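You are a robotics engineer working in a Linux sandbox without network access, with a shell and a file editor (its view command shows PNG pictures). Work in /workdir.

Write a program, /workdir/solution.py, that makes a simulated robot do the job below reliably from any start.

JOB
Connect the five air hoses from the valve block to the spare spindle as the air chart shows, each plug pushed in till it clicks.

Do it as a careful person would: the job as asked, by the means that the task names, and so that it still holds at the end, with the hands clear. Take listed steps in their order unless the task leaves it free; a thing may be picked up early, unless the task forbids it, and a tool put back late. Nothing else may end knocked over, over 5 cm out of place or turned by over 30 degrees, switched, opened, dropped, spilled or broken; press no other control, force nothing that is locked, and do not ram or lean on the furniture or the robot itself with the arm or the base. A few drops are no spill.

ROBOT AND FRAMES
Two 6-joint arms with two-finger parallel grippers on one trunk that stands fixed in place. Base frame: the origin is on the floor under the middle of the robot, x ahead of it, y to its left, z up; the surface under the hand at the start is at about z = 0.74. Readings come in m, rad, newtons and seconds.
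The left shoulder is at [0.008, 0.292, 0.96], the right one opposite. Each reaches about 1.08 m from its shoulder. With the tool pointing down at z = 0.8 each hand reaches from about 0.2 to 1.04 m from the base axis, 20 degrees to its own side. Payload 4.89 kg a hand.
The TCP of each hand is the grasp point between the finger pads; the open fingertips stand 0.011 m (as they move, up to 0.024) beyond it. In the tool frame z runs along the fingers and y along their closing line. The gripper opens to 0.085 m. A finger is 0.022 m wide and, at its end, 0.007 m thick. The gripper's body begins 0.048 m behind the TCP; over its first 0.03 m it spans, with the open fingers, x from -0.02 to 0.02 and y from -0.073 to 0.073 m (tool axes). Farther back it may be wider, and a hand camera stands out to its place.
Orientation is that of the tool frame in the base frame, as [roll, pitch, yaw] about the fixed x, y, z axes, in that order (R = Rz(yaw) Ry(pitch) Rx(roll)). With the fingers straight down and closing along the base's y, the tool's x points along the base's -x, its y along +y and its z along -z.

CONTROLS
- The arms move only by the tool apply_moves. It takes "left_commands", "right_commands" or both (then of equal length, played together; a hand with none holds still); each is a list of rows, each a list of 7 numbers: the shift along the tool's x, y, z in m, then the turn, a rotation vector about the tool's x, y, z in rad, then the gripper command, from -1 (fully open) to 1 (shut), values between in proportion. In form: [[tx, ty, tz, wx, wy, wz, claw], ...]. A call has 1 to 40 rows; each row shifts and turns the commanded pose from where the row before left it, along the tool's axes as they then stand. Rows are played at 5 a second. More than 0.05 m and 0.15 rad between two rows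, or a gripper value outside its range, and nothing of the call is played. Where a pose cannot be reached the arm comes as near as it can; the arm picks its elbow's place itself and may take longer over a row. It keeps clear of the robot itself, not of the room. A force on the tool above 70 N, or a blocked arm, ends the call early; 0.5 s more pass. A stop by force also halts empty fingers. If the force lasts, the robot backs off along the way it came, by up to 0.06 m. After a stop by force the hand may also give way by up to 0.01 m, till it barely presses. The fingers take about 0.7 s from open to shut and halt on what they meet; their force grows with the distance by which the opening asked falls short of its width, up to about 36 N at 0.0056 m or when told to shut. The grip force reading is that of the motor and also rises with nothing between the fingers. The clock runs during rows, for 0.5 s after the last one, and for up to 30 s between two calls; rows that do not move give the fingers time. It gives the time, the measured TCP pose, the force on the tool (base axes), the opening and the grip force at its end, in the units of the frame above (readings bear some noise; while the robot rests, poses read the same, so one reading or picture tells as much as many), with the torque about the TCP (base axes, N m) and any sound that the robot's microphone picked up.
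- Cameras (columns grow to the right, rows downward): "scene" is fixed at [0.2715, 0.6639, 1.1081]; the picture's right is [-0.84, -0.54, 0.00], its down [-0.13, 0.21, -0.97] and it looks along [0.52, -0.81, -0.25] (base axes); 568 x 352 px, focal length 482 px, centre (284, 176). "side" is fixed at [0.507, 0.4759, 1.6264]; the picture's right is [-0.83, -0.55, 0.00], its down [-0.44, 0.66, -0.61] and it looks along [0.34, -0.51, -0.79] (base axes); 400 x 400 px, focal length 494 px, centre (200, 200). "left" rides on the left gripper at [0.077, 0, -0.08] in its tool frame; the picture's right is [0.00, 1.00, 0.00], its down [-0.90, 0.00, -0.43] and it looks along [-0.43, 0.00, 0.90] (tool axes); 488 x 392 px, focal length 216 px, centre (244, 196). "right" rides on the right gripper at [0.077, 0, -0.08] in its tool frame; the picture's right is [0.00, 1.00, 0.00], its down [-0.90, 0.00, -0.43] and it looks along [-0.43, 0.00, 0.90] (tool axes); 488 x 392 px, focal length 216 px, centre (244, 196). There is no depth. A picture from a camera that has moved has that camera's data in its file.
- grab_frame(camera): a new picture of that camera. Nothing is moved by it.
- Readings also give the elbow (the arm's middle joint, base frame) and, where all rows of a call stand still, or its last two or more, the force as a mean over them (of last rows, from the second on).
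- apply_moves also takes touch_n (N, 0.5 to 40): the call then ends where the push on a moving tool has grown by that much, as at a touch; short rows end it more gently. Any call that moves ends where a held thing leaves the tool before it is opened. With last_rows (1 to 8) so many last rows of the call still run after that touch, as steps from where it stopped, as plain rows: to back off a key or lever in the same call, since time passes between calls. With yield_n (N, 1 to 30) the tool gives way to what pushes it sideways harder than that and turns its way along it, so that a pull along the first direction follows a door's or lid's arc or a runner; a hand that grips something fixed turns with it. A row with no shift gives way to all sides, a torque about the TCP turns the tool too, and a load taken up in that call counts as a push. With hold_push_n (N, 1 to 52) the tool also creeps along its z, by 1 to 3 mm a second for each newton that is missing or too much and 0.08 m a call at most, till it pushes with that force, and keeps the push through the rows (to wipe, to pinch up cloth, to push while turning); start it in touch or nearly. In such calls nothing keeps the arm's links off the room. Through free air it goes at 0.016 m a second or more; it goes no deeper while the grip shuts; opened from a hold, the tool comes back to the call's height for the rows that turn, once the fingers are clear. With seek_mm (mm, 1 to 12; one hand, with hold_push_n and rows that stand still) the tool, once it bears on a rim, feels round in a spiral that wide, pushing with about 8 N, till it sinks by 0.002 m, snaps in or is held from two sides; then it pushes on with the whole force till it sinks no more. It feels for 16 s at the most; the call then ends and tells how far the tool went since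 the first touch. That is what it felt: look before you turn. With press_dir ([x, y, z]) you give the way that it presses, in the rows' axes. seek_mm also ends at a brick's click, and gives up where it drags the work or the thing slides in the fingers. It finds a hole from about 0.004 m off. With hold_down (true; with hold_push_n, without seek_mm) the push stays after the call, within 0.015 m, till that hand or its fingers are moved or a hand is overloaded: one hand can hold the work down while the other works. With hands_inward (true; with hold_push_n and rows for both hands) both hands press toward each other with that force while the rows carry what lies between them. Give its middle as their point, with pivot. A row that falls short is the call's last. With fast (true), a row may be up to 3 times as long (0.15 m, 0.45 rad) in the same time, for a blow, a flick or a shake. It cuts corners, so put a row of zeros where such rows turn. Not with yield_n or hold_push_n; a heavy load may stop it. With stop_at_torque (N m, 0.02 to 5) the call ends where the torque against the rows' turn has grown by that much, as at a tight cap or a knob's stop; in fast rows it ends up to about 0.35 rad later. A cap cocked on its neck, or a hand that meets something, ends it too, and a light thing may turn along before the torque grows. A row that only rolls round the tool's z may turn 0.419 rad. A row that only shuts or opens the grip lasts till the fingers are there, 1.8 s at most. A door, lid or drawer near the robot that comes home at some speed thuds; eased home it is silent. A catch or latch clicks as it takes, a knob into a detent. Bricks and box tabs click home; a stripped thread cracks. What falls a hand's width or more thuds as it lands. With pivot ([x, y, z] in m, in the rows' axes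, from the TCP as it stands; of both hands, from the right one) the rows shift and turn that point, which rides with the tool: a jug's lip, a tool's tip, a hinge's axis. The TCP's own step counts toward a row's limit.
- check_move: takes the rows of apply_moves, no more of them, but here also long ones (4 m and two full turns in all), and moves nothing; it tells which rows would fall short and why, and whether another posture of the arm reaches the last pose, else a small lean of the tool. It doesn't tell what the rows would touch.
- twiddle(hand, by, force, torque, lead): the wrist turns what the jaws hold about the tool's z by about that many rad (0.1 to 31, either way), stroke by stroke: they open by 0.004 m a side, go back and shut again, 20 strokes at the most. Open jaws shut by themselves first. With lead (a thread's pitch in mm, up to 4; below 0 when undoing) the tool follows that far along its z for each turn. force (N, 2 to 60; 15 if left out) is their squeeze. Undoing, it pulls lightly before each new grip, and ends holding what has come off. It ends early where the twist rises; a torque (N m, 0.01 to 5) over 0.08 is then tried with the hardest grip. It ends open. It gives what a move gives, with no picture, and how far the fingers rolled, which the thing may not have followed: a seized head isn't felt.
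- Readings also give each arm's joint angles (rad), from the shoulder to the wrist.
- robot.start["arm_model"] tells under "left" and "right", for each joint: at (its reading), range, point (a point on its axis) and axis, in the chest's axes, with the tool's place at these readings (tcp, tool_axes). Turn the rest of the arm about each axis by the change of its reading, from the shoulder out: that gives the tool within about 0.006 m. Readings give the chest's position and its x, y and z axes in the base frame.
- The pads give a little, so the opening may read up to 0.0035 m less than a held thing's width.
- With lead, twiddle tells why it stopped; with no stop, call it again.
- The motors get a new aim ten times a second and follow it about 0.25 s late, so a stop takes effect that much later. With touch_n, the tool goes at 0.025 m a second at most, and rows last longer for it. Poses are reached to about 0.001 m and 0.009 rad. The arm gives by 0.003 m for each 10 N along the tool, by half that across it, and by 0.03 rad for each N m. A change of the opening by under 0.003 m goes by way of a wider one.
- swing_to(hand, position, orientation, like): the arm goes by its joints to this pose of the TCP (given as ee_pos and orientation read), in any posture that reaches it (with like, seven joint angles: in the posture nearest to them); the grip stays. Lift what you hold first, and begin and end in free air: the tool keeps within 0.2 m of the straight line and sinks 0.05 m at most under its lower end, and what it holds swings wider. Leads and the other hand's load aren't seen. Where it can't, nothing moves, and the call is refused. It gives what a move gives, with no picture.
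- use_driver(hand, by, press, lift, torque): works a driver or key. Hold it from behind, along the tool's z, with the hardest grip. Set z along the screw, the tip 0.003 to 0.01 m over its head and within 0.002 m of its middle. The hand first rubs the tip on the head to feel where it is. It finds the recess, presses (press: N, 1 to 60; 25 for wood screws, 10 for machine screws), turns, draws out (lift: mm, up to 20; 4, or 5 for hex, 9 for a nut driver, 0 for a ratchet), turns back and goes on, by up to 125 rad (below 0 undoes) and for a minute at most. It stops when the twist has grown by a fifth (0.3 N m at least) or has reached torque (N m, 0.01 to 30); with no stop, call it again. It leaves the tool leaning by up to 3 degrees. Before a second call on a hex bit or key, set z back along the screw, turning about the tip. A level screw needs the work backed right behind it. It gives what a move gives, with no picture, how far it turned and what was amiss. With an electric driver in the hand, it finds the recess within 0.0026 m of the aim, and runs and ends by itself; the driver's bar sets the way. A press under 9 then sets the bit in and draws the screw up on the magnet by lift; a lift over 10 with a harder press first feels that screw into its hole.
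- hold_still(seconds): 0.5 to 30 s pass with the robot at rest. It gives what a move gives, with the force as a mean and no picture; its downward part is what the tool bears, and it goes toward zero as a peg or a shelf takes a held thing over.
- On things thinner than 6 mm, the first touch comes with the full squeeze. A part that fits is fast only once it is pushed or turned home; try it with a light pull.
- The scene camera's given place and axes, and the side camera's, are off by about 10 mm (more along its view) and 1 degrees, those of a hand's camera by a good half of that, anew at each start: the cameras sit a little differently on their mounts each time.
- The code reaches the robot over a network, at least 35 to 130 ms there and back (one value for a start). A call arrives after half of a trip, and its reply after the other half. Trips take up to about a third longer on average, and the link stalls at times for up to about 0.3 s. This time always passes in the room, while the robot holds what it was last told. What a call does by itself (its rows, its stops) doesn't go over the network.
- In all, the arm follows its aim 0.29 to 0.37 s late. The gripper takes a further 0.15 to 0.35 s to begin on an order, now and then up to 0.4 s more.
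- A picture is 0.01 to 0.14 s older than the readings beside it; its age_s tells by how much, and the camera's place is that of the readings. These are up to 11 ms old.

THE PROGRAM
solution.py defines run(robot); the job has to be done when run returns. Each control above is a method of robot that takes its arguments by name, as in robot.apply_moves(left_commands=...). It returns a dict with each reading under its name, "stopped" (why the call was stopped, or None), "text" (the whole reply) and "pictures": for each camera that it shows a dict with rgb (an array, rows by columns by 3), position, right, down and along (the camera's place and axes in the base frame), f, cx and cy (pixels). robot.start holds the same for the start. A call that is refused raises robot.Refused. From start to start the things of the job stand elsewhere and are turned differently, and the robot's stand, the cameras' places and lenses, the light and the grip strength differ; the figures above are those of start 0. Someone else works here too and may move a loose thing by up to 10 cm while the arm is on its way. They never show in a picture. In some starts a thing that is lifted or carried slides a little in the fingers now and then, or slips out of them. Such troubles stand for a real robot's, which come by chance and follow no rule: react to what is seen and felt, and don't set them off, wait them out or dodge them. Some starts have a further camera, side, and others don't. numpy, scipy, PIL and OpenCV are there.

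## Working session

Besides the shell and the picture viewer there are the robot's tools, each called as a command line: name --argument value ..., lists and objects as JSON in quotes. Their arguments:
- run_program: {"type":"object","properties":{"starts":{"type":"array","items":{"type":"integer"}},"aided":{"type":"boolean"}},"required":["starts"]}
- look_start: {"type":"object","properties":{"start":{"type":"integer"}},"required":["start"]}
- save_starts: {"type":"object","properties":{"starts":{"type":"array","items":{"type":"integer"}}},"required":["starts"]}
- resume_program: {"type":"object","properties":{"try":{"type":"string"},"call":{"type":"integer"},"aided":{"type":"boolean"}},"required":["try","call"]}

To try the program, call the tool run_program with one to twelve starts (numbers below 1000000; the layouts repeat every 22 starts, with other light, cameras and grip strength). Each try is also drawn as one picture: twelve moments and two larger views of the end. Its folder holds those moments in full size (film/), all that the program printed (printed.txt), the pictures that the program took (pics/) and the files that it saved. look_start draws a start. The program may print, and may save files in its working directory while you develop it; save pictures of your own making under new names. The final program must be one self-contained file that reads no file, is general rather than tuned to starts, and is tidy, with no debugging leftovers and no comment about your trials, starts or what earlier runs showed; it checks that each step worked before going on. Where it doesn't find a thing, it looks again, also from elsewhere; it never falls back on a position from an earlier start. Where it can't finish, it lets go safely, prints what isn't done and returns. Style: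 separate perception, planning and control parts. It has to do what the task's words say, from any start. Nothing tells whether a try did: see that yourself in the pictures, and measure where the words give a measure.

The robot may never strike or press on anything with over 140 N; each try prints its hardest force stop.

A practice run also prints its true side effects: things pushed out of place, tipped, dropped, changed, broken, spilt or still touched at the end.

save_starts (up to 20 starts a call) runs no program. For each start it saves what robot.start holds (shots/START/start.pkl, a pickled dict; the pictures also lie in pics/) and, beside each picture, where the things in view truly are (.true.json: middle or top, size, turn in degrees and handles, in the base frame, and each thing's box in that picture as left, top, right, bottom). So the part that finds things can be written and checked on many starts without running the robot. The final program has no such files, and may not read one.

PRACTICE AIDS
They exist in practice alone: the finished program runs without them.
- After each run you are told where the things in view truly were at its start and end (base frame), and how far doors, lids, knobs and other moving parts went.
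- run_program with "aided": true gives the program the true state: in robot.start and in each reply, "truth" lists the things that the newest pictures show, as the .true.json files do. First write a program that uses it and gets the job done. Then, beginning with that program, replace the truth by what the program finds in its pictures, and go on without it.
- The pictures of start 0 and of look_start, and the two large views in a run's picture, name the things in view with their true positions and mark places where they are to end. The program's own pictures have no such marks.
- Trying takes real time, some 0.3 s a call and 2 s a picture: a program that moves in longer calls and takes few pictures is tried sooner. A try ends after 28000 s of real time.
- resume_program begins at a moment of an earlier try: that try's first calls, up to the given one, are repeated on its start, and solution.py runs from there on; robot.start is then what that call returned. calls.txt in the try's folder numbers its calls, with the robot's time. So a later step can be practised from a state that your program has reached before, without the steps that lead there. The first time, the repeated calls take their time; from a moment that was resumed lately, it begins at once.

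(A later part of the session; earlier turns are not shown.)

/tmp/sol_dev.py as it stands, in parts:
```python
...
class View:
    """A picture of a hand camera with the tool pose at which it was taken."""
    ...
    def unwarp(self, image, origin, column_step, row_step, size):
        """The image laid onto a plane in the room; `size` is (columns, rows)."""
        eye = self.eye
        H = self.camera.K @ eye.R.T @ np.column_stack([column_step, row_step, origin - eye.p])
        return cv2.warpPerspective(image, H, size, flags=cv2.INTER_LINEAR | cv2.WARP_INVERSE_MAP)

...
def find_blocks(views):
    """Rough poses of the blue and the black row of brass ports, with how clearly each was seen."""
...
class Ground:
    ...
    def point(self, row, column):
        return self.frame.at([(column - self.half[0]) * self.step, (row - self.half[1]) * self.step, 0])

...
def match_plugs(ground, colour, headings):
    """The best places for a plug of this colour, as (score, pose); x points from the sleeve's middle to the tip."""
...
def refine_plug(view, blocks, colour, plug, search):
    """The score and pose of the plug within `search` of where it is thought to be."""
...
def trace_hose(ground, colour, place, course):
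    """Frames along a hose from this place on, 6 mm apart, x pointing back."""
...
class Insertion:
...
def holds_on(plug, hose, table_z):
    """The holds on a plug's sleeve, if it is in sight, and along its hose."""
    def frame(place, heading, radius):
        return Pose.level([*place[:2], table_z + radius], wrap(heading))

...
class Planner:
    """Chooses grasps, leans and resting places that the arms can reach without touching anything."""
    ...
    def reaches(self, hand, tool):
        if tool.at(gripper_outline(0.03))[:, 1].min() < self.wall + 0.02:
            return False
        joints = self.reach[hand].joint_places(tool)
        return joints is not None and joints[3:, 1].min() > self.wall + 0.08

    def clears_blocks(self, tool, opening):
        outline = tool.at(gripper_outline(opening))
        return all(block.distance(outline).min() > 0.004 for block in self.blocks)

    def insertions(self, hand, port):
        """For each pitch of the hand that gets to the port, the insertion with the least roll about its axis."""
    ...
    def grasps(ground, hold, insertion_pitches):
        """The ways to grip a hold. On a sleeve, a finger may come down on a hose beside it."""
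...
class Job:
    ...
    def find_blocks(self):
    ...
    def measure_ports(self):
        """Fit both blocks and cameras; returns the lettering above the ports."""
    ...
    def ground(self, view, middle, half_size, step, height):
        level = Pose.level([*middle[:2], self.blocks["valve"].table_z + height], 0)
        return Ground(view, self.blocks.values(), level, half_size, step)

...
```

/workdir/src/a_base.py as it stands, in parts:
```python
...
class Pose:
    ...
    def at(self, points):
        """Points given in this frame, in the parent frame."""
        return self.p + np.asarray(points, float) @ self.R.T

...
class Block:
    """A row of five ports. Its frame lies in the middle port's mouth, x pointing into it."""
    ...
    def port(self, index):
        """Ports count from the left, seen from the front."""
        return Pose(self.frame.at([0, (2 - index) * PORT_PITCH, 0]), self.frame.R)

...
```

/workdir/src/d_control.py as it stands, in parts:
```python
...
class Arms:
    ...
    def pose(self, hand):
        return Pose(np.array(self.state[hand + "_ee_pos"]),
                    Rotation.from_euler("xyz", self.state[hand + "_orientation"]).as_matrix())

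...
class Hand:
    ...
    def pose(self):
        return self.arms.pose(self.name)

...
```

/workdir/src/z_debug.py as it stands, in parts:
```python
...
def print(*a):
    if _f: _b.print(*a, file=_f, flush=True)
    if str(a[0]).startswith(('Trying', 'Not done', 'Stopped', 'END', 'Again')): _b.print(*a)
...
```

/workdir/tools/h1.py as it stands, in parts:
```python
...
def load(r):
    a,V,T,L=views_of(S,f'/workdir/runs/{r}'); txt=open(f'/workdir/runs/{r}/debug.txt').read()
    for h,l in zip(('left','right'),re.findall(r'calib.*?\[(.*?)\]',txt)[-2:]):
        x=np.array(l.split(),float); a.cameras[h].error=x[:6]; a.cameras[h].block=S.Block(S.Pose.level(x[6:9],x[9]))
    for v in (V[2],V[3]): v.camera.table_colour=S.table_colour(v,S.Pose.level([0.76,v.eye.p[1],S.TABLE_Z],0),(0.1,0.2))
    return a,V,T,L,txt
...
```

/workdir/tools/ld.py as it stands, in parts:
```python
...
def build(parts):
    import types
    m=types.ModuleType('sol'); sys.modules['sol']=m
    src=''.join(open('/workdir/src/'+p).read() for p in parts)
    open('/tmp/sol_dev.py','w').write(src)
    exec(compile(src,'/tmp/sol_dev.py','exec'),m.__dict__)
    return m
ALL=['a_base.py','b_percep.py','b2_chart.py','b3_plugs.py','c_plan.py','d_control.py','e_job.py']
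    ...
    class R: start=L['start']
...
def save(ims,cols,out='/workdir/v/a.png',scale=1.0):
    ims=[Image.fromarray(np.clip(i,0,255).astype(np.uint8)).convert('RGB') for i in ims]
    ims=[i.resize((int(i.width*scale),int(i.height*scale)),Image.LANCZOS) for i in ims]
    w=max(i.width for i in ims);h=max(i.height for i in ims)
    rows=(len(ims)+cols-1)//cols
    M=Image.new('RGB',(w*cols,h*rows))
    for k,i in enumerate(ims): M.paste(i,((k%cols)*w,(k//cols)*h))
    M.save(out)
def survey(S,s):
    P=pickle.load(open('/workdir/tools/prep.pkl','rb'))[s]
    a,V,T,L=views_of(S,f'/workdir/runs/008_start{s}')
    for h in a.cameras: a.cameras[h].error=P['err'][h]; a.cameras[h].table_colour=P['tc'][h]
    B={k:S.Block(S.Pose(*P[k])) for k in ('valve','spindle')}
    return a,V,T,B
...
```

View /workdir/runs/011_start3/film.png

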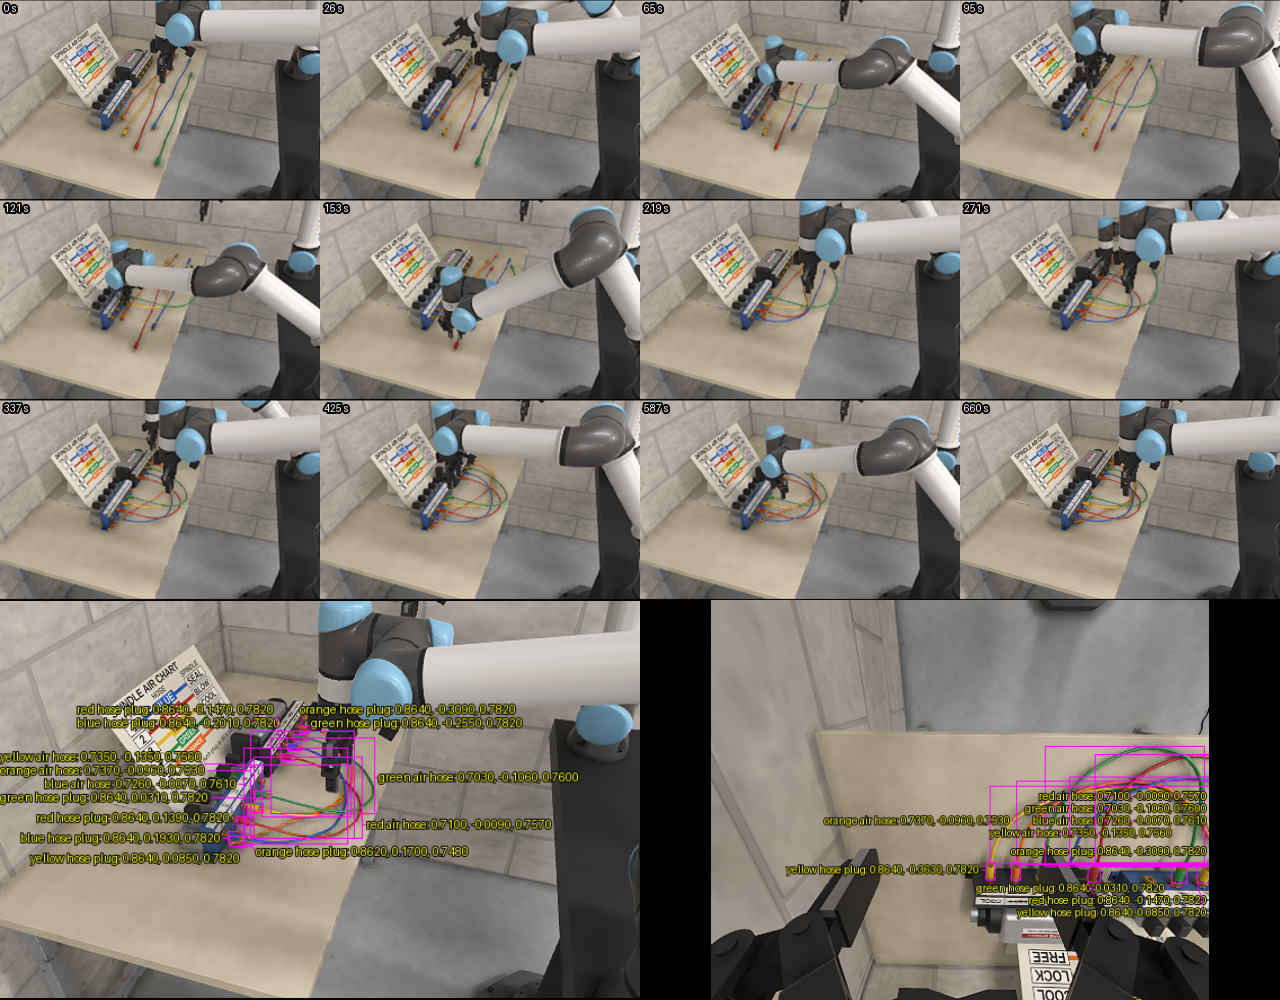

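```bash
cd /workdir && cut -c1-200 runs/011_start3/debug.txt | sed -n 20,60p; cat tools/p1.py; cat tools/ld.py; cat tools/sh.py
```

```text
     #15 grab_frame {'camera': 'right'}
     #16 t=18.6 l n=9 [0.8409, 0.0603, 0.8888] w 0.0853 F [0.4, 0.2, 0.1]  
     #16 t=18.6 r n=9 [0.8359, -0.2735, 0.8906] w 0.0852 F [-0.1, -0.6, -1.2]  
     #17 grab_frame {'camera': 'left'}
     #18 grab_frame {'camera': 'right'}
calib 16 16 0.153 [ 0.0022 -0.0041  0.0003 -0.0006 -0.0008  0.003   0.8757  0.085   0.7815 -0.0031] [0.55 0.52 0.21 2.54 3.14 1.75 0.14 0.09 0.17 2.95]
calib 24 24 0.104 [-0.0003 -0.0044 -0.0024 -0.0133 -0.0013 -0.0154  0.875  -0.2552  0.7827  0.0021] [0.63 0.49 0.18 2.26 3.38 1.57 0.11 0.07 0.13 3.22]
     #19 t=23.3 l n=8 [0.6039, 0.2564, 1.0508] w 0.0853 F [0.7, -0.1, 0.3]  
     #20 t=25.6 r n=8 [0.9036, -0.0843, 1.0305] w 0.0852 F [-0.2, -0.5, 0.4]  
     #21 grab_frame {'camera': 'right'}
PLUG valve orange 0
     #22 t=29.7 r n=11 [0.6059, -0.4248, 1.0542] w 0.0852 F [-0.1, 1.0, 0.1]  
     #23 t=31.6 l n=6 [0.7676, 0.1947, 1.0002] w 0.0853 F [-0.3, 0.2, 0.5]  
     #24 grab_frame {'camera': 'left'}
  cand [(0.81, [0.856, 0.142], 1.57), (0.47, [0.829, -0.2], -1.64), (0.79, [0.856, 0.142], 1.57), (0.45, [0.851, -0.024], -1.76)]
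Trying again: the orange hose can't be gripped as it lies.
PLUG valve orange 1
     #25 t=35.1 l n=2 [0.7658, 0.1941, 1.0019] w 0.0853 F [0.0, 0.4, -0.5]  
     #26 grab_frame {'camera': 'left'}
  cand [(0.82, [0.856, 0.142], 1.61), (0.48, [0.827, -0.188], -1.76), (0.79, [0.856, 0.14], 1.61), (0.47, [0.838, -0.141], -1.71)]
Trying again: the orange hose can't be gripped as it lies.
PLUG valve orange 2
     #27 t=38.6 l n=2 [0.7658, 0.1941, 1.0019] w 0.0853 F [1.3, 0.5, -0.9]  
     #28 grab_frame {'camera': 'left'}
  cand [(0.81, [0.856, 0.142], 1.61), (0.48, [0.827, -0.187], -1.75), (0.79, [0.856, 0.14], 1.57), (0.44, [0.856, 0.042], 1.62)]
Trying again: the orange hose can't be gripped as it lies.
PLUG valve orange 3
     #29 t=42.1 l n=2 [0.7669, 0.1933, 1.0021] w 0.0853 F [0.4, -0.2, -0.1]  
     #30 grab_frame {'camera': 'left'}
  cand [(0.81, [0.856, 0.142], 1.61), (0.47, [0.826, -0.183], -1.76), (0.79, [0.856, 0.14], 1.61), (0.43, [0.848, -0.05], -1.8)]
Trying again: the orange hose can't be gripped as it lies.
PLUG valve green 0
     #31 t=45.6 l n=2 [0.767, 0.1937, 1.0029] w 0.0853 F [-0.1, 0.4, 1.1]  
     #32 grab_frame {'camera': 'left'}
  cand [(0.78, [0.623, 0.348], 1.57)]
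     #33 t=50.4 l n=13 [0.6202, 0.345, 0.875] w 0.0853 F [0.3, -0.3, 0.7]  
     #34 grab_frame {'camera': 'left'}
  close 0.79 [-0.0005 -0.      0.    ] 0.0
  grasp [0.6225 0.3445 0.7637] heading 1.57 pitch 0 opening 0.028 cost -0.012 fit True
     #35 t=52.8 l n=6 [0.6242, 0.3452, 0.813] w 0.0281 F [-0.6, -0.7, 0.3]  
     #36 t=55.8 l n=11 [0.6237, 0.3441, 0.7637] w 0.0281 F [-0.1, 0.6, 0.6] {'touch_n': 4} ["stopped in row 11 (left hand): the force on the tool changed by as much as was asked; the commanded pose no
from ld import *
S=build(ALL)
np.set_printoptions(precision=3,suppress=True,linewidth=200)
CH={'valve': {'blue': 0, 'red': 1, 'yellow': 2, 'green': 3, 'orange': 4}, 'spindle': {'blue': 1, 'red': 0, 'yellow': 4, 'green': 2, 'orange': 3}}
for s in SV:
    a,V,T,B=survey(S,s); P=S.Planner(a.robot.start,B.values())
    for i,n,h in ((24,'valve','left'),(23,'spindle','right')):
        v=V[i]; g=S.Ground(v,B.values(),S.Pose.level([0.75,v.eye.p[1],0.748],0),(0.25,0.42),0.002); out=[]
        for c in S.HUES:
            pl=max([m[1] for m in S.match_plugs(g,c,np.radians(np.arange(0,360,15))) if m[0]>0.6],key=lambda p:p.p[1]*S.SIDE[h]); sc,pl=S.refine_plug(v,B.values(),c,pl,0.004)
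            t0=time.time(); port=B[n].port(CH[n][c]); ins=P.insertions(h,port)
            hose=S.trace_hose(g,c,pl.at([S.FERRULE_END,0,0]),pl.heading+np.pi)
            G=P.best_grasp(h,g,S.holds_on(pl,hose,0.74),ins)
            e=max(S.hose_ends(g,c),key=lambda e:e.p[1]*S.SIDE[h]); de=np.linalg.norm(e.p-pl.p)
            if G and G.fit_to_insert: out.append(f"{c[0]} p{G.pitch}" + (f" END{de:.2f}" if de>0.04 else ''))
            else:
                R=G and P.resting_pose(h,g,c,pl,G,B[n],None)
                out.append(f"{c[0]} FREE {pl.p[:2]} cost{G and round(G.cost,2)} d{G and round(np.linalg.norm((G.tool.p-pl.p)[:2]),3)} {R and (R.p-G.tool.p)[:2]} {time.time()-t0:.1f}s")
        print(s,n[0],' | '.join(out))
import sys; sys.path.insert(0,'/workdir')
import pickle,time,numpy as np,cv2
from PIL import Image
import importlib.util
def build(parts):
    import types
    m=types.ModuleType('sol'); sys.modules['sol']=m
    src=''.join(open('/workdir/src/'+p).read() for p in parts)
    open('/tmp/sol_dev.py','w').write(src)
    exec(compile(src,'/tmp/sol_dev.py','exec'),m.__dict__)
    return m
ALL=['a_base.py','b_percep.py','b2_chart.py','b3_plugs.py','c_plan.py','d_control.py','e_job.py']
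def views_of(S,path):
    L=pickle.load(open(path+'/log.pkl','rb'))
    class R: start=L['start']
    a=S.Arms(R); V={}; T={}
    for i,(n,k,rep) in enumerate(L['calls'],1):
        if n=='grab_frame':
            h=k['camera']; V[i]=S.View(rep['pictures'][h]['rgb'],a.pose(h),a.cameras[h]); V[i].hand=h; T[i]=rep.get('truth')
        elif 'left_ee_pos' in rep: a.state=rep
    return a,V,T,L
def save(ims,cols,out='/workdir/v/a.png',scale=1.0):
    ims=[Image.fromarray(np.clip(i,0,255).astype(np.uint8)).convert('RGB') for i in ims]
    ims=[i.resize((int(i.width*scale),int(i.height*scale)),Image.LANCZOS) for i in ims]
    w=max(i.width for i in ims);h=max(i.height for i in ims)
    rows=(len(ims)+cols-1)//cols
    M=Image.new('RGB',(w*cols,h*rows))
    for k,i in enumerate(ims): M.paste(i,((k%cols)*w,(k//cols)*h))
    M.save(out)
def survey(S,s):
    P=pickle.load(open('/workdir/tools/prep.pkl','rb'))[s]
    a,V,T,L=views_of(S,f'/workdir/runs/008_start{s}')
    for h in a.cameras: a.cameras[h].error=P['err'][h]; a.cameras[h].table_colour=P['tc'][h]
    B={k:S.Block(S.Pose(*P[k])) for k in ('valve','spindle')}
    return a,V,T,B
SV=(0,1,2,4,5,6,7,8,9,10,11)
# usage: sh.py cols scale run:call ... ; shows logged pictures upright
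from ld import *
cache={}
ims=[]
for a in sys.argv[3:]:
    r,n=a.split(':')
    if r not in cache: cache[r]=pickle.load(open(f'/workdir/runs/{r}/log.pkl','rb'))['calls']
    for k in n.split(','):
        name,kw,rep=cache[r][int(k)-1]
        im=np.ascontiguousarray(rep['pictures'][kw['camera']]['rgb'][::-1,::-1,:3])
        cv2.putText(im,f'{r} #{k}',(5,15),0,0.5,(255,255,0),1); ims.append(im)
save(ims,int(sys.argv[1]),scale=float(sys.argv[2]))
```

```bash
cd /workdir && cat > tools/rp.py <<'E'
# offline reconstruction of the surveyed job from a run's log
from ld import *
class Stop(Exception): pass
class Fake:
    class Refused(Exception): pass
    def __init__(s,L): s.start=L['start']; s.calls=L['calls']; s.i=0
    def __getattr__(s,name):
        def call(**k):
            n,kk,rep=s.calls[s.i]; s.i+=1
            assert n==name,(n,name,s.i)
            return rep
        return call
def surveyed(S,run):
    import os
    S.DBG=[]; S.print=lambda *a:None
    L=pickle.load(open(f'/workdir/runs/{run}/log.pkl','rb'))
    J=S.Job(Fake(L))
    cache=f'/workdir/runs/{run}/survey.pkl'
    if os.path.exists(cache):
        P=pickle.load(open(cache,'rb'))
        for h in S.SIDE: J.arms.cameras[h].error=P['err'][h]; J.arms.cameras[h].table_colour=P['tc'][h]
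        J.blocks={k:S.Block(S.Pose(*P[k])) for k in ('valve','spindle')}; J.hands={'valve':'left','spindle':'right'}
    else:
        J.find_blocks(); J.measure_ports()
        pickle.dump({'err':{h:J.arms.cameras[h].error for h in S.SIDE},'tc':{h:J.arms.cameras[h].table_colour for h in S.SIDE},**{k:(b.frame.p,b.frame.R) for k,b in J.blocks.items()}},open(cache,'wb'))
    J.planner=S.Planner(L['start'],J.blocks.values())
    J.chart={'valve': {'blue': 0, 'red': 1, 'yellow': 2, 'green': 3, 'orange': 4}, 'spindle': {'blue': 1, 'red': 0, 'yellow': 4, 'green': 2, 'orange': 3}}
    V={}
    for i,(n,k,rep) in enumerate(L['calls'],1):
        if n=='grab_frame':
            h=k['camera']; V[i]=S.View(rep['pictures'][h]['rgb'],J.arms.pose(h),J.arms.cameras[h]); V[i].hand=h
        elif 'left_ee_pos' in rep: J.arms.state=rep
    del S.print
    return J,V,L
np.set_printoptions(precision=3,suppress=True,linewidth=200)
E
cat > tools/q1.py <<'E'
from rp import *
S=build(ALL)
J,V,L=surveyed(S,'011_start3')
v=V[24]; b=J.blocks['valve']; c='orange'
g=J.ground(v,b.frame.at([-0.15,0.11,-0.042]),(0.27,0.38),0.002,0.008)
pl=S.match_plugs(g,c,np.radians(np.arange(0,360,15)))[0][1]; sc,pl=S.refine_plug(v,J.blocks.values(),c,pl,0.004)
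hose=S.trace_hose(g,c,pl.at([S.FERRULE_END,0,0]),pl.heading+np.pi)
print(pl.p,len(hose))
ins=J.planner.insertions('left',J.port('valve',c)); print(ins.keys())
for h in S.holds_on(pl,hose,0.74):
    G=list(J.planner.grasps(g,h,ins))
    print(h.frame.p,round(h.frame.heading,2),len(G),sum(J.planner.clears_blocks(x.tool,x.opening) for x in G),sum(J.planner.clears_blocks(x.tool,x.opening) and J.planner.reaches('left',x.above) for x in G))
up=v.unwarp(v.rgb,g.point(0,0),g.frame.R[:,0]*g.step,g.frame.R[:,1]*g.step,tuple(2*g.half+1))
save([v.rgb[::-1,::-1],np.rot90(up)[:,::-1],np.rot90(255*g.cluttered)[:,::-1]],2,scale=1.6)
E
cd tools && python3 q1.py
```

```text
[0.856 0.142 0.747] 50
dict_keys([0, 0.15, 0.3])
[0.856 0.139 0.748] 1.57 36 0 0
[0.856 0.142 0.748] -1.57 36 0 0
[0.856 0.1   0.743] 1.61 10 0 0
[0.856 0.1   0.743] -1.54 10 0 0
[0.857 0.082 0.743] 1.62 10 0 0
[0.857 0.082 0.743] -1.52 10 0 0
[0.858 0.064 0.743] 1.62 10 0 0
[0.858 0.064 0.743] -1.52 10 0 0
[0.859 0.046 0.743] 1.62 10 0 0
[0.859 0.046 0.743] -1.52 10 0 0
[0.859 0.028 0.743] 1.55 10 0 0
[0.859 0.028 0.743] -1.59 10 0 0
[0.858 0.01  0.743] 1.5 10 0 0
[0.858 0.01  0.743] -1.65 10 0 0
[ 0.856 -0.008  0.743] 1.45 10 0 0
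[ 0.856 -0.008  0.743] -1.69 10 0 0
[ 0.854 -0.026  0.743] 1.45 10 0 0
[ 0.854 -0.026  0.743] -1.7 10 0 0
[ 0.852 -0.044  0.743] 1.41 10 0 0
[ 0.852 -0.044  0.743] -1.73 10 0 0
[ 0.848 -0.061  0.743] 1.41 10 0 0
[ 0.848 -0.061  0.743] -1.73 10 0 0
[ 0.846 -0.079  0.743] 1.45 10 2 0
[ 0.846 -0.079  0.743] -1.69 10 2 0
[ 0.843 -0.097  0.743] 1.37 10 2 0
[ 0.843 -0.097  0.743] -1.78 10 2 0
[ 0.839 -0.114  0.743] 1.33 10 2 0
[ 0.839 -0.114  0.743] -1.81 10 2 0
[ 0.835 -0.132  0.743] 1.41 10 2 0
[ 0.835 -0.132  0.743] -1.74 10 2 0
[ 0.833 -0.15   0.743] 1.45 10 2 0
[ 0.833 -0.15   0.743] -1.69 10 2 0
[ 0.831 -0.168  0.743] 1.43 10 2 0
[ 0.831 -0.168  0.743] -1.71 10 2 0
```

View /workdir/v/a.png

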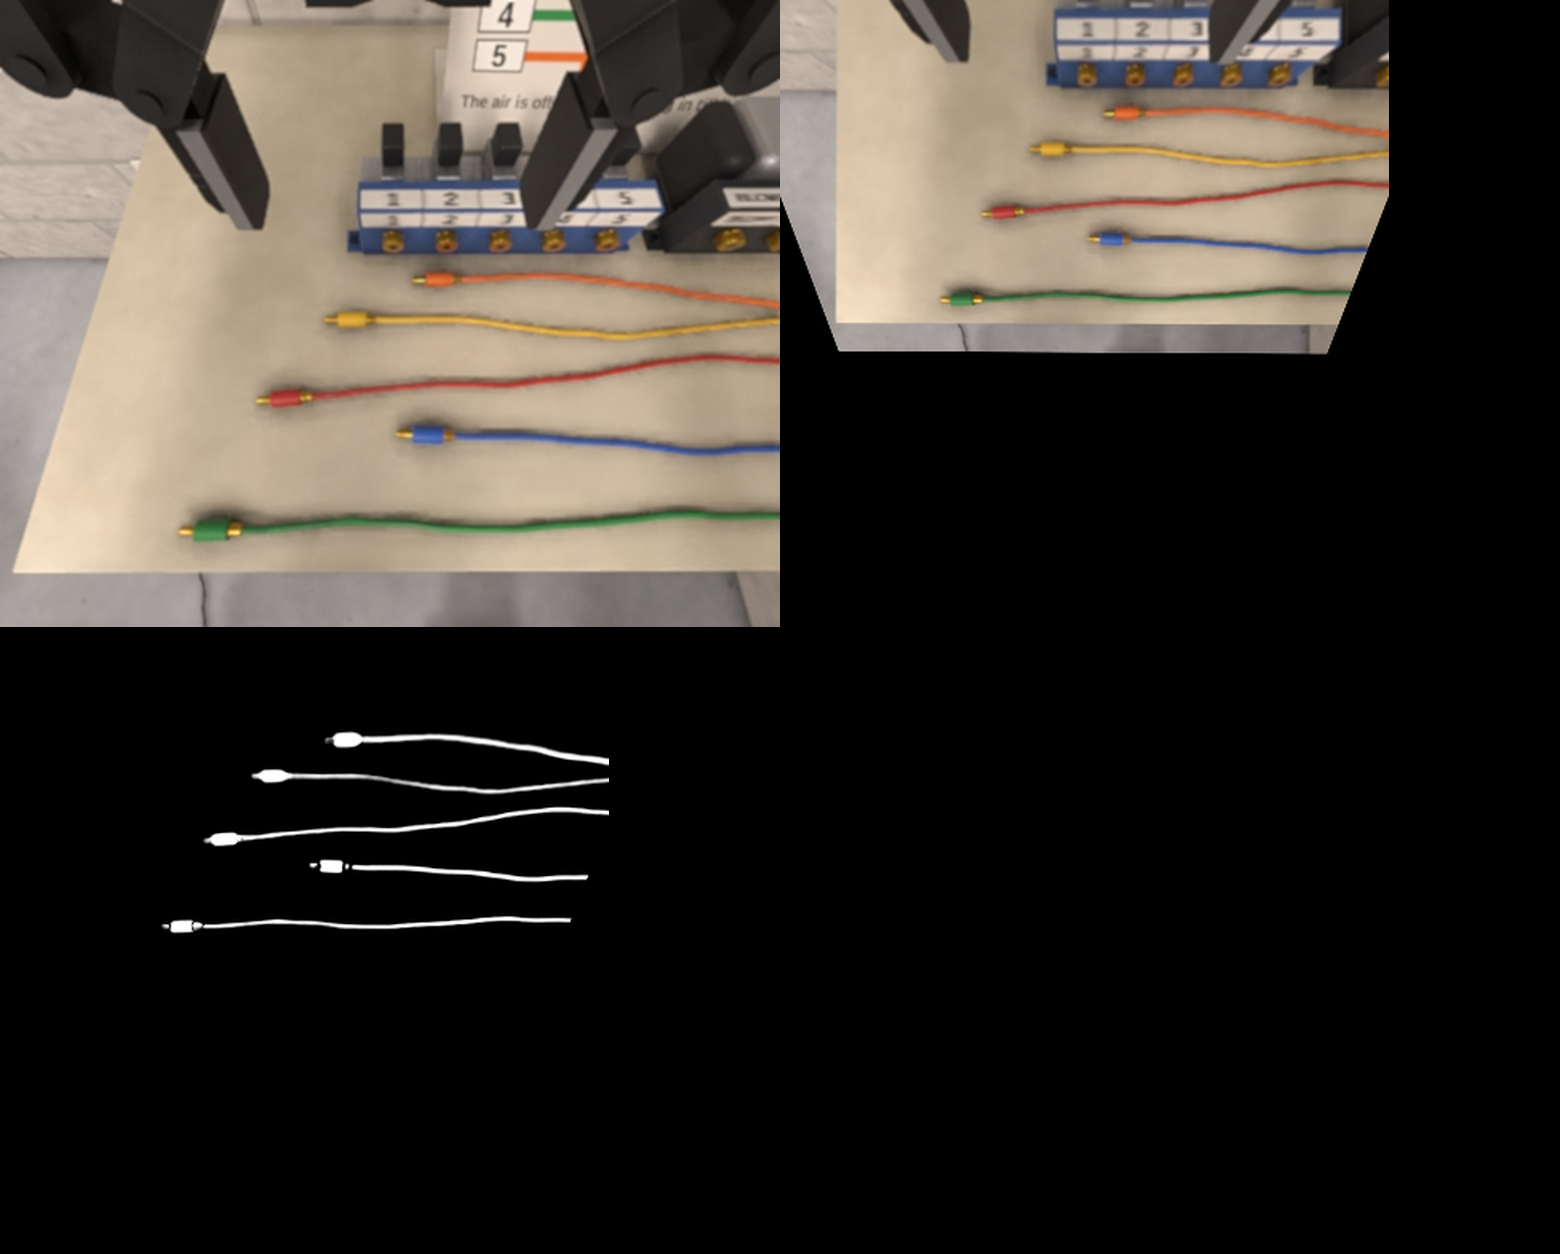

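```bash
cd /workdir && cut -c1-330 runs/011_start5/debug.txt | sed -n 29,62p; grep -n "reach" runs/011_start*/debug.txt | cut -c1-150 | head -20
```

```text
     #21 grab_frame {'camera': 'right'}
PLUG valve orange 0
     #22 t=29.7 r n=11 [0.6059, -0.4289, 1.0502] w 0.085 F [1.0, -0.2, -0.3]  
     #23 t=31.5 l n=5 [0.7566, 0.2026, 0.9901] w 0.0852 F [-0.1, 0.2, 1.5]  
     #24 grab_frame {'camera': 'left'}
  cand [(0.86, [0.778, 0.274], 1.31), (0.5, [0.759, 0.195], 1.5), (0.83, [0.778, 0.273], 1.31), (0.45, [0.733, -0.1], 1.71)]
     #25 t=36.3 l n=11 [0.7754, 0.268, 0.8743] w 0.0852 F [-0.7, 1.4, -0.3]  
     #26 grab_frame {'camera': 'left'}
  close 0.88 [0.0005 0.     0.    ] 0.0
  grasp [0.7772 0.271  0.7642] heading 1.31 pitch 0 opening 0.028 cost -0.012 fit True
     #27 t=38.7 l n=6 [0.7793, 0.2712, 0.8126] w 0.0286 F [0.6, -0.1, 0.1]  
     #28 t=41.8 l n=11 [0.7765, 0.2705, 0.7638] w 0.0286 F [0.1, 0.6, 0.9] {'touch_n': 4} ["stopped in row 11 (left hand): the force on the tool changed by as much as was asked; the commanded pose now lies on the row's line, as far along as t"]
  short -0.0004
     #29 t=42.8 l n=1 [0.7759, 0.2715, 0.7645] w 0.0286 F [0.2, -0.5, 1.0]  
     #30 t=44.1 l n=1 [0.7759, 0.2715, 0.7646] w 0.0156 F [-1.0, 0.2, 0.5]  
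     #31 t=45.9 l n=5 [0.7785, 0.2713, 0.8539] w 0.0156 F [-0.4, -0.2, -0.8]  
     #32 t=50.2 l n=18 [0.8299, -0.0186, 0.7991] w 0.0156 F [0.5, -0.3, -0.7]  
     #33 grab_frame {'camera': 'left'}
  HELD [-0.0033 -0.      0.0166] -0.2 0.0
     #34 t=51.4 l n=2 [0.8384, -0.0185, 0.7978] w 0.0156 F [0.5, 0.0, -0.4]  
     #35 t=53.7 l n=10 [0.8545, -0.0182, 0.798] w 0.0156 F [2.2, -0.7, -1.1] {'touch_n': 6} ["stopped in row 9 (left hand): the force on the tool changed by as much as was asked; the commanded pose now lies on the row's line, as far along as th"]
  depth 0.0105 False [ 0.0105 -0.      0.0001]
     #36 t=56.1 l n=9 [0.8618, -0.0184, 0.7971] w 0.0156 F [2.9, -1.8, -1.2] {'touch_n': 24} ['heard: snap', "stopped in row 9 (left hand): the force on the tool changed by as much as was asked; the commanded pose now lies on the row's line, as far along as th"]
  depth 0.0176 True [ 0.0176 -0.0002 -0.0011]
  depth 0.0176 True [ 0.0176 -0.0002 -0.0011]
  depth 0.0176 True [ 0.0176 -0.0002 -0.0011]
     #37 t=57.3 l n=13 [0.8591, -0.018, 0.7968] w 0.0156 F [-5.7, 0.8, -1.0] {'touch_n': 5} ["stopped in row 3 (left hand): the force on the tool changed by as much as was asked; the commanded pose now lies on the row's line, as far along as th"]
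     #38 t=59.6 l n=1 [0.8591, -0.0179, 0.7969] w 0.0257 F [0.4, 0.0, -0.4]  
     #39 t=61.9 l n=8 [0.8613, -0.0101, 0.9002] w 0.0257 F [0.2, -0.1, 0.3]  
PLUG valve green 0
     #40 t=64.1 l n=7 [0.7536, 0.2024, 0.9921] w 0.0851 F [-0.9, 0.0, 0.5]  
     #41 grab_frame {'camera': 'left'}
  cand [(0.84, [0.643, 0.17], 1.61), (0.39, [0.651, -0.127], -1.57), (0.77, [0.643, 0.168], 1.61)]
     #42 t=69.4 l n=13 [0.641, 0.1652, 0.8736] w 0.0851 F [-0.6, -0.6, 0.0]  
runs/011_start19/debug.txt:369:     #237 t=467.9 l n=9 [0.8418, 0.0452, 0.9631] w 0.0852 F [-0.7, -0.5, 0.2]  ['left hand out of reach, approached as 
runs/011_start19/debug.txt:370:Stopped: a pose was not reached.
runs/011_start3/debug.txt:339:     #204 t=376.6 l n=9 [0.86, 0.0835, 0.9554] w 0.0852 F [-0.3, -0.1, 0.0]  ['left hand out of reach, approached as far
runs/011_start3/debug.txt:575:     #342 t=654.9 l n=9 [0.8623, 0.0871, 0.954] w 0.0853 F [0.4, -1.0, 0.1]  ['left hand out of reach, approached as far
runs/011_start5/debug.txt:365:     #237 t=473.9 l n=18 [0.8667, -0.0177, 0.798] w 0.0157 F [-24.7, 2.1, 9.8] {'pivot': [-0.027, 0.0, 0.0172], 'hold_pu
runs/011_start5/debug.txt:369:     #240 t=480.0 l n=8 [0.868, -0.0071, 0.8696] w 0.0255 F [0.2, 0.2, -0.2]  ['left hand out of reach, approached as fa
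runs/011_start5/debug.txt:370:Stopped: a pose was not reached.
runs/011_start7/debug.txt:343:     #222 t=417.6 l n=9 [0.86, 0.0847, 0.9551] w 0.0852 F [0.0, 0.0, -0.7]  ['left hand out of reach, approached as far 
```

```bash
cd /workdir && python3 tools/sh.py 2 1.8 011_start5:222,224 011_start19:235 011_start5:230; ls runs/011_start5 runs/011_start5/film
```

```text
runs/011_start5:
calls.txt
debug.txt
film
film.png
log.pkl
pics
printed.txt
solution.py

runs/011_start5/film:
00_0s.png
01_30s.png
02_50s.png
03_75s.png
04_103s.png
05_124s.png
06_162s.png
07_205s.png
08_260s.png
09_326s.png
10_388s.png
11_480s.pngTraceback (most recent call last):
  File "/workdir/tools/sh.py", line 10, in <module>
    im=np.ascontiguousarray(rep['pictures'][kw['camera']]['rgb'][::-1,::-1,:3])
                                            ~~^^^^^^^^^^
KeyError: 'camera'
```

View /workdir/v/a.png

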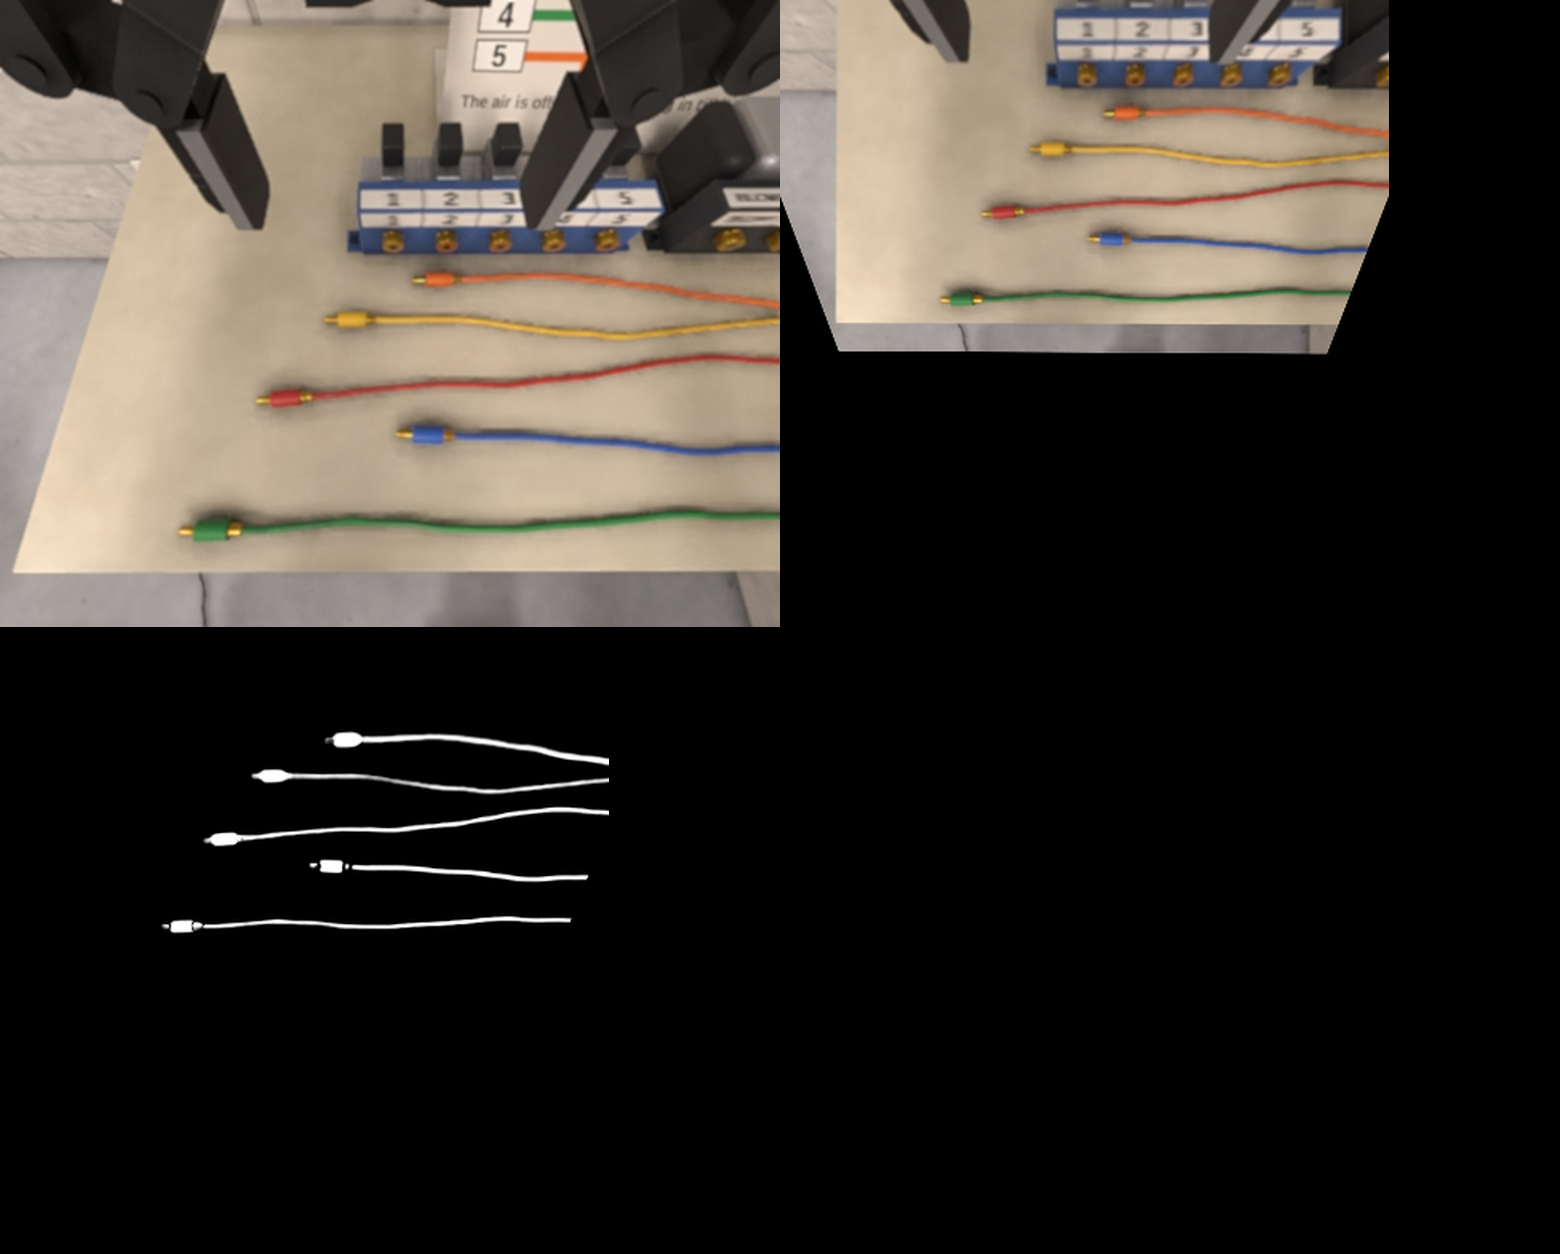

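```bash
cd /workdir && cat > tools/q2.py <<'E'
from rp import *
S=build(ALL)
ims=[]
for run,calls,name in (('011_start5',(224,),'valve'),('011_start5',(221,),'spindle'),('011_start19',(235,),'spindle'),('011_start7',(223,),'valve')):
    J,V,L=surveyed(S,run)
    for k in calls:
        while k not in V: k-=1
        v=V[k]; b=J.blocks[name]; st=0.0002
        ims.append(v.unwarp(v.rgb,b.frame.at([0.02,0.14,0]),-b.frame.R[:,1]*st,-b.frame.R[:,0]*st,(1400,350)))
        for x in (0,-0.026): cv2.line(ims[-1],(0,int((0.02-x)/st)),(1400,int((0.02-x)/st)),(255,255,255),1)
save(ims,1)
E
cd tools && python3 q2.py
```

```text
(no output)
```

View /workdir/v/a.png

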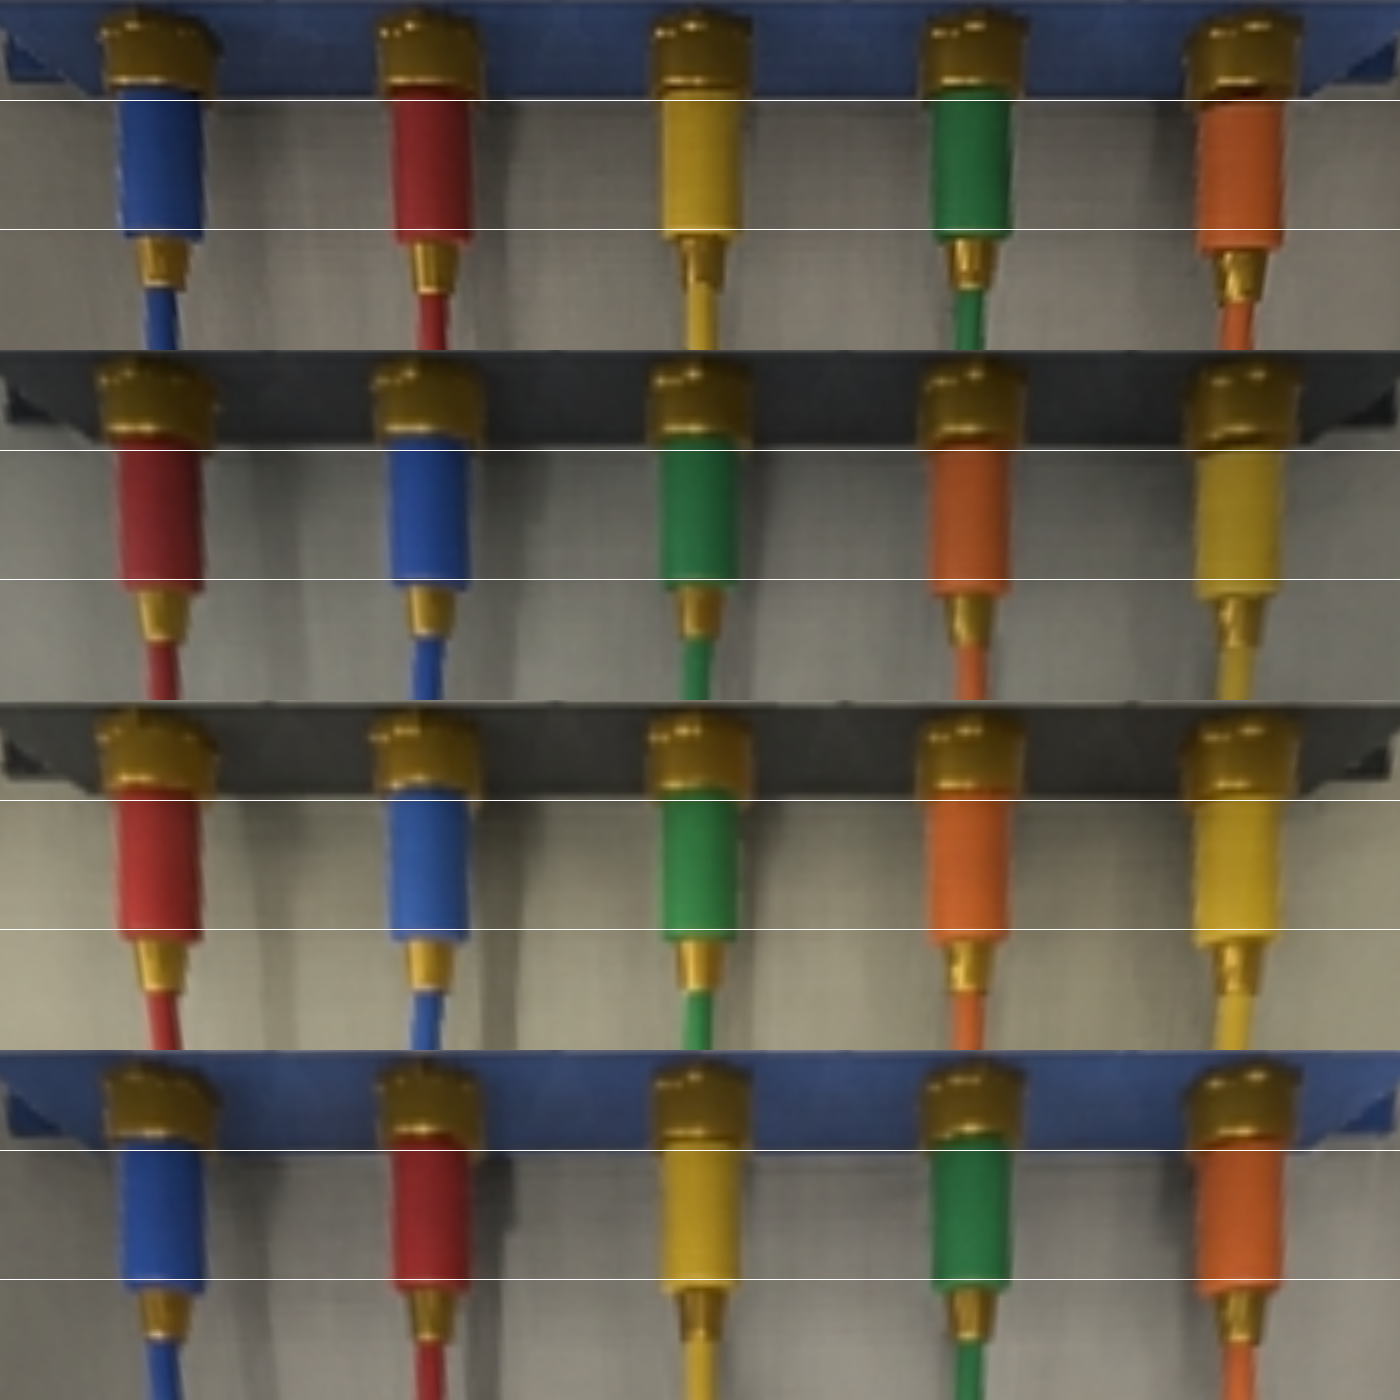

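```bash
cd /workdir && cat > solution.py <<'E'
import numpy as np
from scipy.spatial.transform import Rotation
np.set_printoptions(precision=4,suppress=True,linewidth=170)
def run(robot):
    st=robot.start
    R=Rotation.from_euler('xyz',st['left_orientation']).as_matrix()
    way=R.T@[1,0,0]
    def show(tag,r):
        g=robot.grab_frame(camera='left')
        t=[x for x in g['truth'] if 'orange' in x['name'] and 'plug' in x['name']] if isinstance(g['truth'],list) else g['truth']
        print(tag,r['left_ee_pos'],r['left_wrist_force'],r['left_wrist_torque'],[l for l in r['text'].split('\n') if l.startswith('heard')],[{k:v for k,v in x.items() if k in('middle','middle_m','turn','turn_deg')} or x for x in t][:1])
    show('0',st)
    r=robot.apply_moves(left_commands=[list(way*0.003)+[0,0,0,1]]*4); show('a',r)
    for i in range(8):
        r=robot.apply_moves(left_commands=[list(way*0.002)+[0,0,0,1]]+[[0]*6+[1]]*2); show(i,r)
    for i in range(4):
        r=robot.apply_moves(left_commands=[list(way*-0.003)+[0,0,0,1]]+[[0]*6+[1]]*2); show(-i,r)
E
```

```text
(no output)
```

resume_program --try "runs/011_start5" --call 34 --aided true

```text
start 5: the program ran to its end; ended at 71 s after 27 calls; force stops 0; side effects: air orange plug a is still touched; picture: runs/012_start5/film.png
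truly, at the start (base frame, m): green air hose middle [0.662, -0.16, 0.744]; green hose plug middle [0.642, 0.173, 0.748], turned 4.0 degrees; green hose plug middle [0.68, -0.493, 0.748], turned -178.0 degrees; blue air hose middle [0.681, -0.055, 0.744]; blue hose plug middle [0.675, 0.266, 0.748], turned -180.0 degrees; blue hose plug middle [0.689, -0.377, 0.748], turned 2.0 degrees; orange air hose middle [0.741, -0.054, 0.745]; orange hose plug middle [0.779, 0.276, 0.748], turned -15.0 degrees; orange hose plug middle [0.724, -0.387, 0.748], turned 177.0 degrees; red air hose middle [0.766, -0.133, 0.744]; red hose plug middle [0.791, 0.186, 0.748], turned 171.0 degrees; red hose plug middle [0.764, -0.454, 0.748], turned -1.0 degrees; yellow air hose middle [0.779, 0.032, 0.745]; yellow hose plug middle [0.729, 0.362, 0.748], turned -174.0 degrees; yellow hose plug middle [0.818, -0.298, 0.748], turned 4.0 degrees
truly, at the end (base frame, m): green air hose middle [0.659, -0.161, 0.744]; green hose plug middle [0.643, 0.172, 0.748], turned 61.0 degrees; green hose plug middle [0.681, -0.493, 0.748], turned 13.0 degrees; blue air hose middle [0.668, -0.057, 0.744]; blue hose plug middle [0.673, 0.264, 0.748], turned 1.0 degrees; blue hose plug middle [0.687, -0.378, 0.748], turned -172.0 degrees; orange air hose middle [0.697, -0.204, 0.754]; orange hose plug middle [0.862, -0.023, 0.782], turned -89.0 degrees; orange hose plug middle [0.742, -0.503, 0.748], turned -163.0 degrees; red air hose middle [0.766, -0.133, 0.744]; red hose plug middle [0.791, 0.186, 0.748], turned 171.0 degrees; red hose plug middle [0.764, -0.454, 0.748], turned -1.0 degrees; yellow air hose middle [0.779, 0.032, 0.745]; yellow hose plug middle [0.729, 0.362, 0.748], turned -174.0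 degrees; yellow hose plug middle [0.818, -0.298, 0.748], turned 4.0 degrees; air chart middle [1.133, -0.026, 0.873], turned -90.0 degrees
53], 'yaw': -90.0, 'tilt': 90, 'foot_top_z': [0.771, 0.793]}]
1 [0.8525, -0.018, 0.7981] [-4.6, 1.6, 2.8] [0.0, -0.03, 0.02] [] [{'name': 'orange hose plug', 'centre': [0.858, -0.023, 0.782], 'size': [0.016, 0.016, 0.053], 'yaw': -90.0, 'tilt': 90, 'foot_top_z': [0.771, 0.793]}]
2 [0.8534, -0.0178, 0.7985] [-5.5, -0.5, 1.6] [-0.02, -0.01, -0.03] [] [{'name': 'orange hose plug', 'centre': [0.858, -0.023, 0.782], 'size': [0.016, 0.016, 0.053], 'yaw': -90.0, 'tilt': 90, 'foot_top_z': [0.771, 0.793]}]
3 [0.8547, -0.0179, 0.7984] [-10.3, 0.3, 2.3] [0.03, 0.13, -0.02] [] [{'name': 'orange hose plug', 'centre': [0.86, -0.023, 0.782], 'size': [0.016, 0.016, 0.053], 'yaw': -90.0, 'tilt': 90, 'foot_top_z': [0.771, 0.793]}]
4 [0.8576, -0.0178, 0.7984] [-10.1, 0.7, 3.5] [0.01, 0.04, -0.03] [] [{'name': 'orange hose plug', 'centre': [0.863, -0.023, 0.782], 'size': [0.016, 0.016, 0.053], 'yaw': -90.0, 'tilt': 90, 'foot_top_z': [0.771, 0.793]}]
5 [0.8589, -0.0176, 0.7986] [-10.1, 0.8, 2.6] [-0.02, 0.09, -0.01] ['heard: snap'] [{'name': 'orange hose plug', 'centre': [0.864, -0.023, 0.782], 'size': [0.016, 0.016, 0.053], 'yaw': -90.0, 'tilt': 90, 'foot_top_z': [0.771, 0.793]}]
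6 [0.8596, -0.0181, 0.7985] [-14.4, 4.4, 3.3] [0.07, 0.11, -0.01] [] [{'name': 'orange hose plug', 'centre': [0.865, -0.023, 0.782], 'size': [0.016, 0.016, 0.053], 'yaw': -90.0, 'tilt': 90, 'foot_top_z': [0.771, 0.793]}]
7 [0.8598, -0.0181, 0.7985] [-19.6, 4.5, 4.3] [0.07, 0.21, 0.03] [] [{'name': 'orange hose plug', 'centre': [0.865, -0.023, 0.782], 'size': [0.016, 0.016, 0.053], 'yaw': -90.0, 'tilt': 90, 'foot_top_z': [0.771, 0.793]}]
0 [0.8596, -0.0182, 0.7984] [-11.2, 4.0, 5.1] [0.07, 0.14, 0.0] [] [{'name': 'orange hose plug', 'centre': [0.865, -0.023, 0.782], 'size': [0.016, 0.016, 0.053], 'yaw': -90.0, 'tilt': 90, 'foot_top_z': [0.771, 0.793]}]
-1 [0.8595, -0.0181, 0.7983] [-1.2, 2.2, 1.2] [0.02, 0.06, 0.05] [] [{'name': 'orange hose plug', 'centre': [0.864, -0.023, 0.782], 'size': [0.016, 0.016, 0.053], 'yaw': -90.0, 'tilt': 91, 'foot_top_z': [0.771, 0.793]}]
-2 [0.8593, -0.0181, 0.7981] [9.1, -0.9, 0.9] [0.01, -0.13, 0.03] [] [{'name': 'orange hose plug', 'centre': [0.864, -0.023, 0.782], 'size': [0.016, 0.016, 0.053], 'yaw': -89.0, 'tilt': 91, 'foot_top_z': [0.77, 0.793]}]
-3 [0.8563, -0.0179, 0.798] [10.1, -1.0, -1.9] [0.02, -0.09, 0.03] [] [{'name': 'orange hose plug', 'centre': [0.862, -0.023, 0.782], 'size': [0.016, 0.016, 0.053], 'yaw': -89.0, 'tilt': 91, 'foot_top_z': [0.77, 0.793]}]
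```

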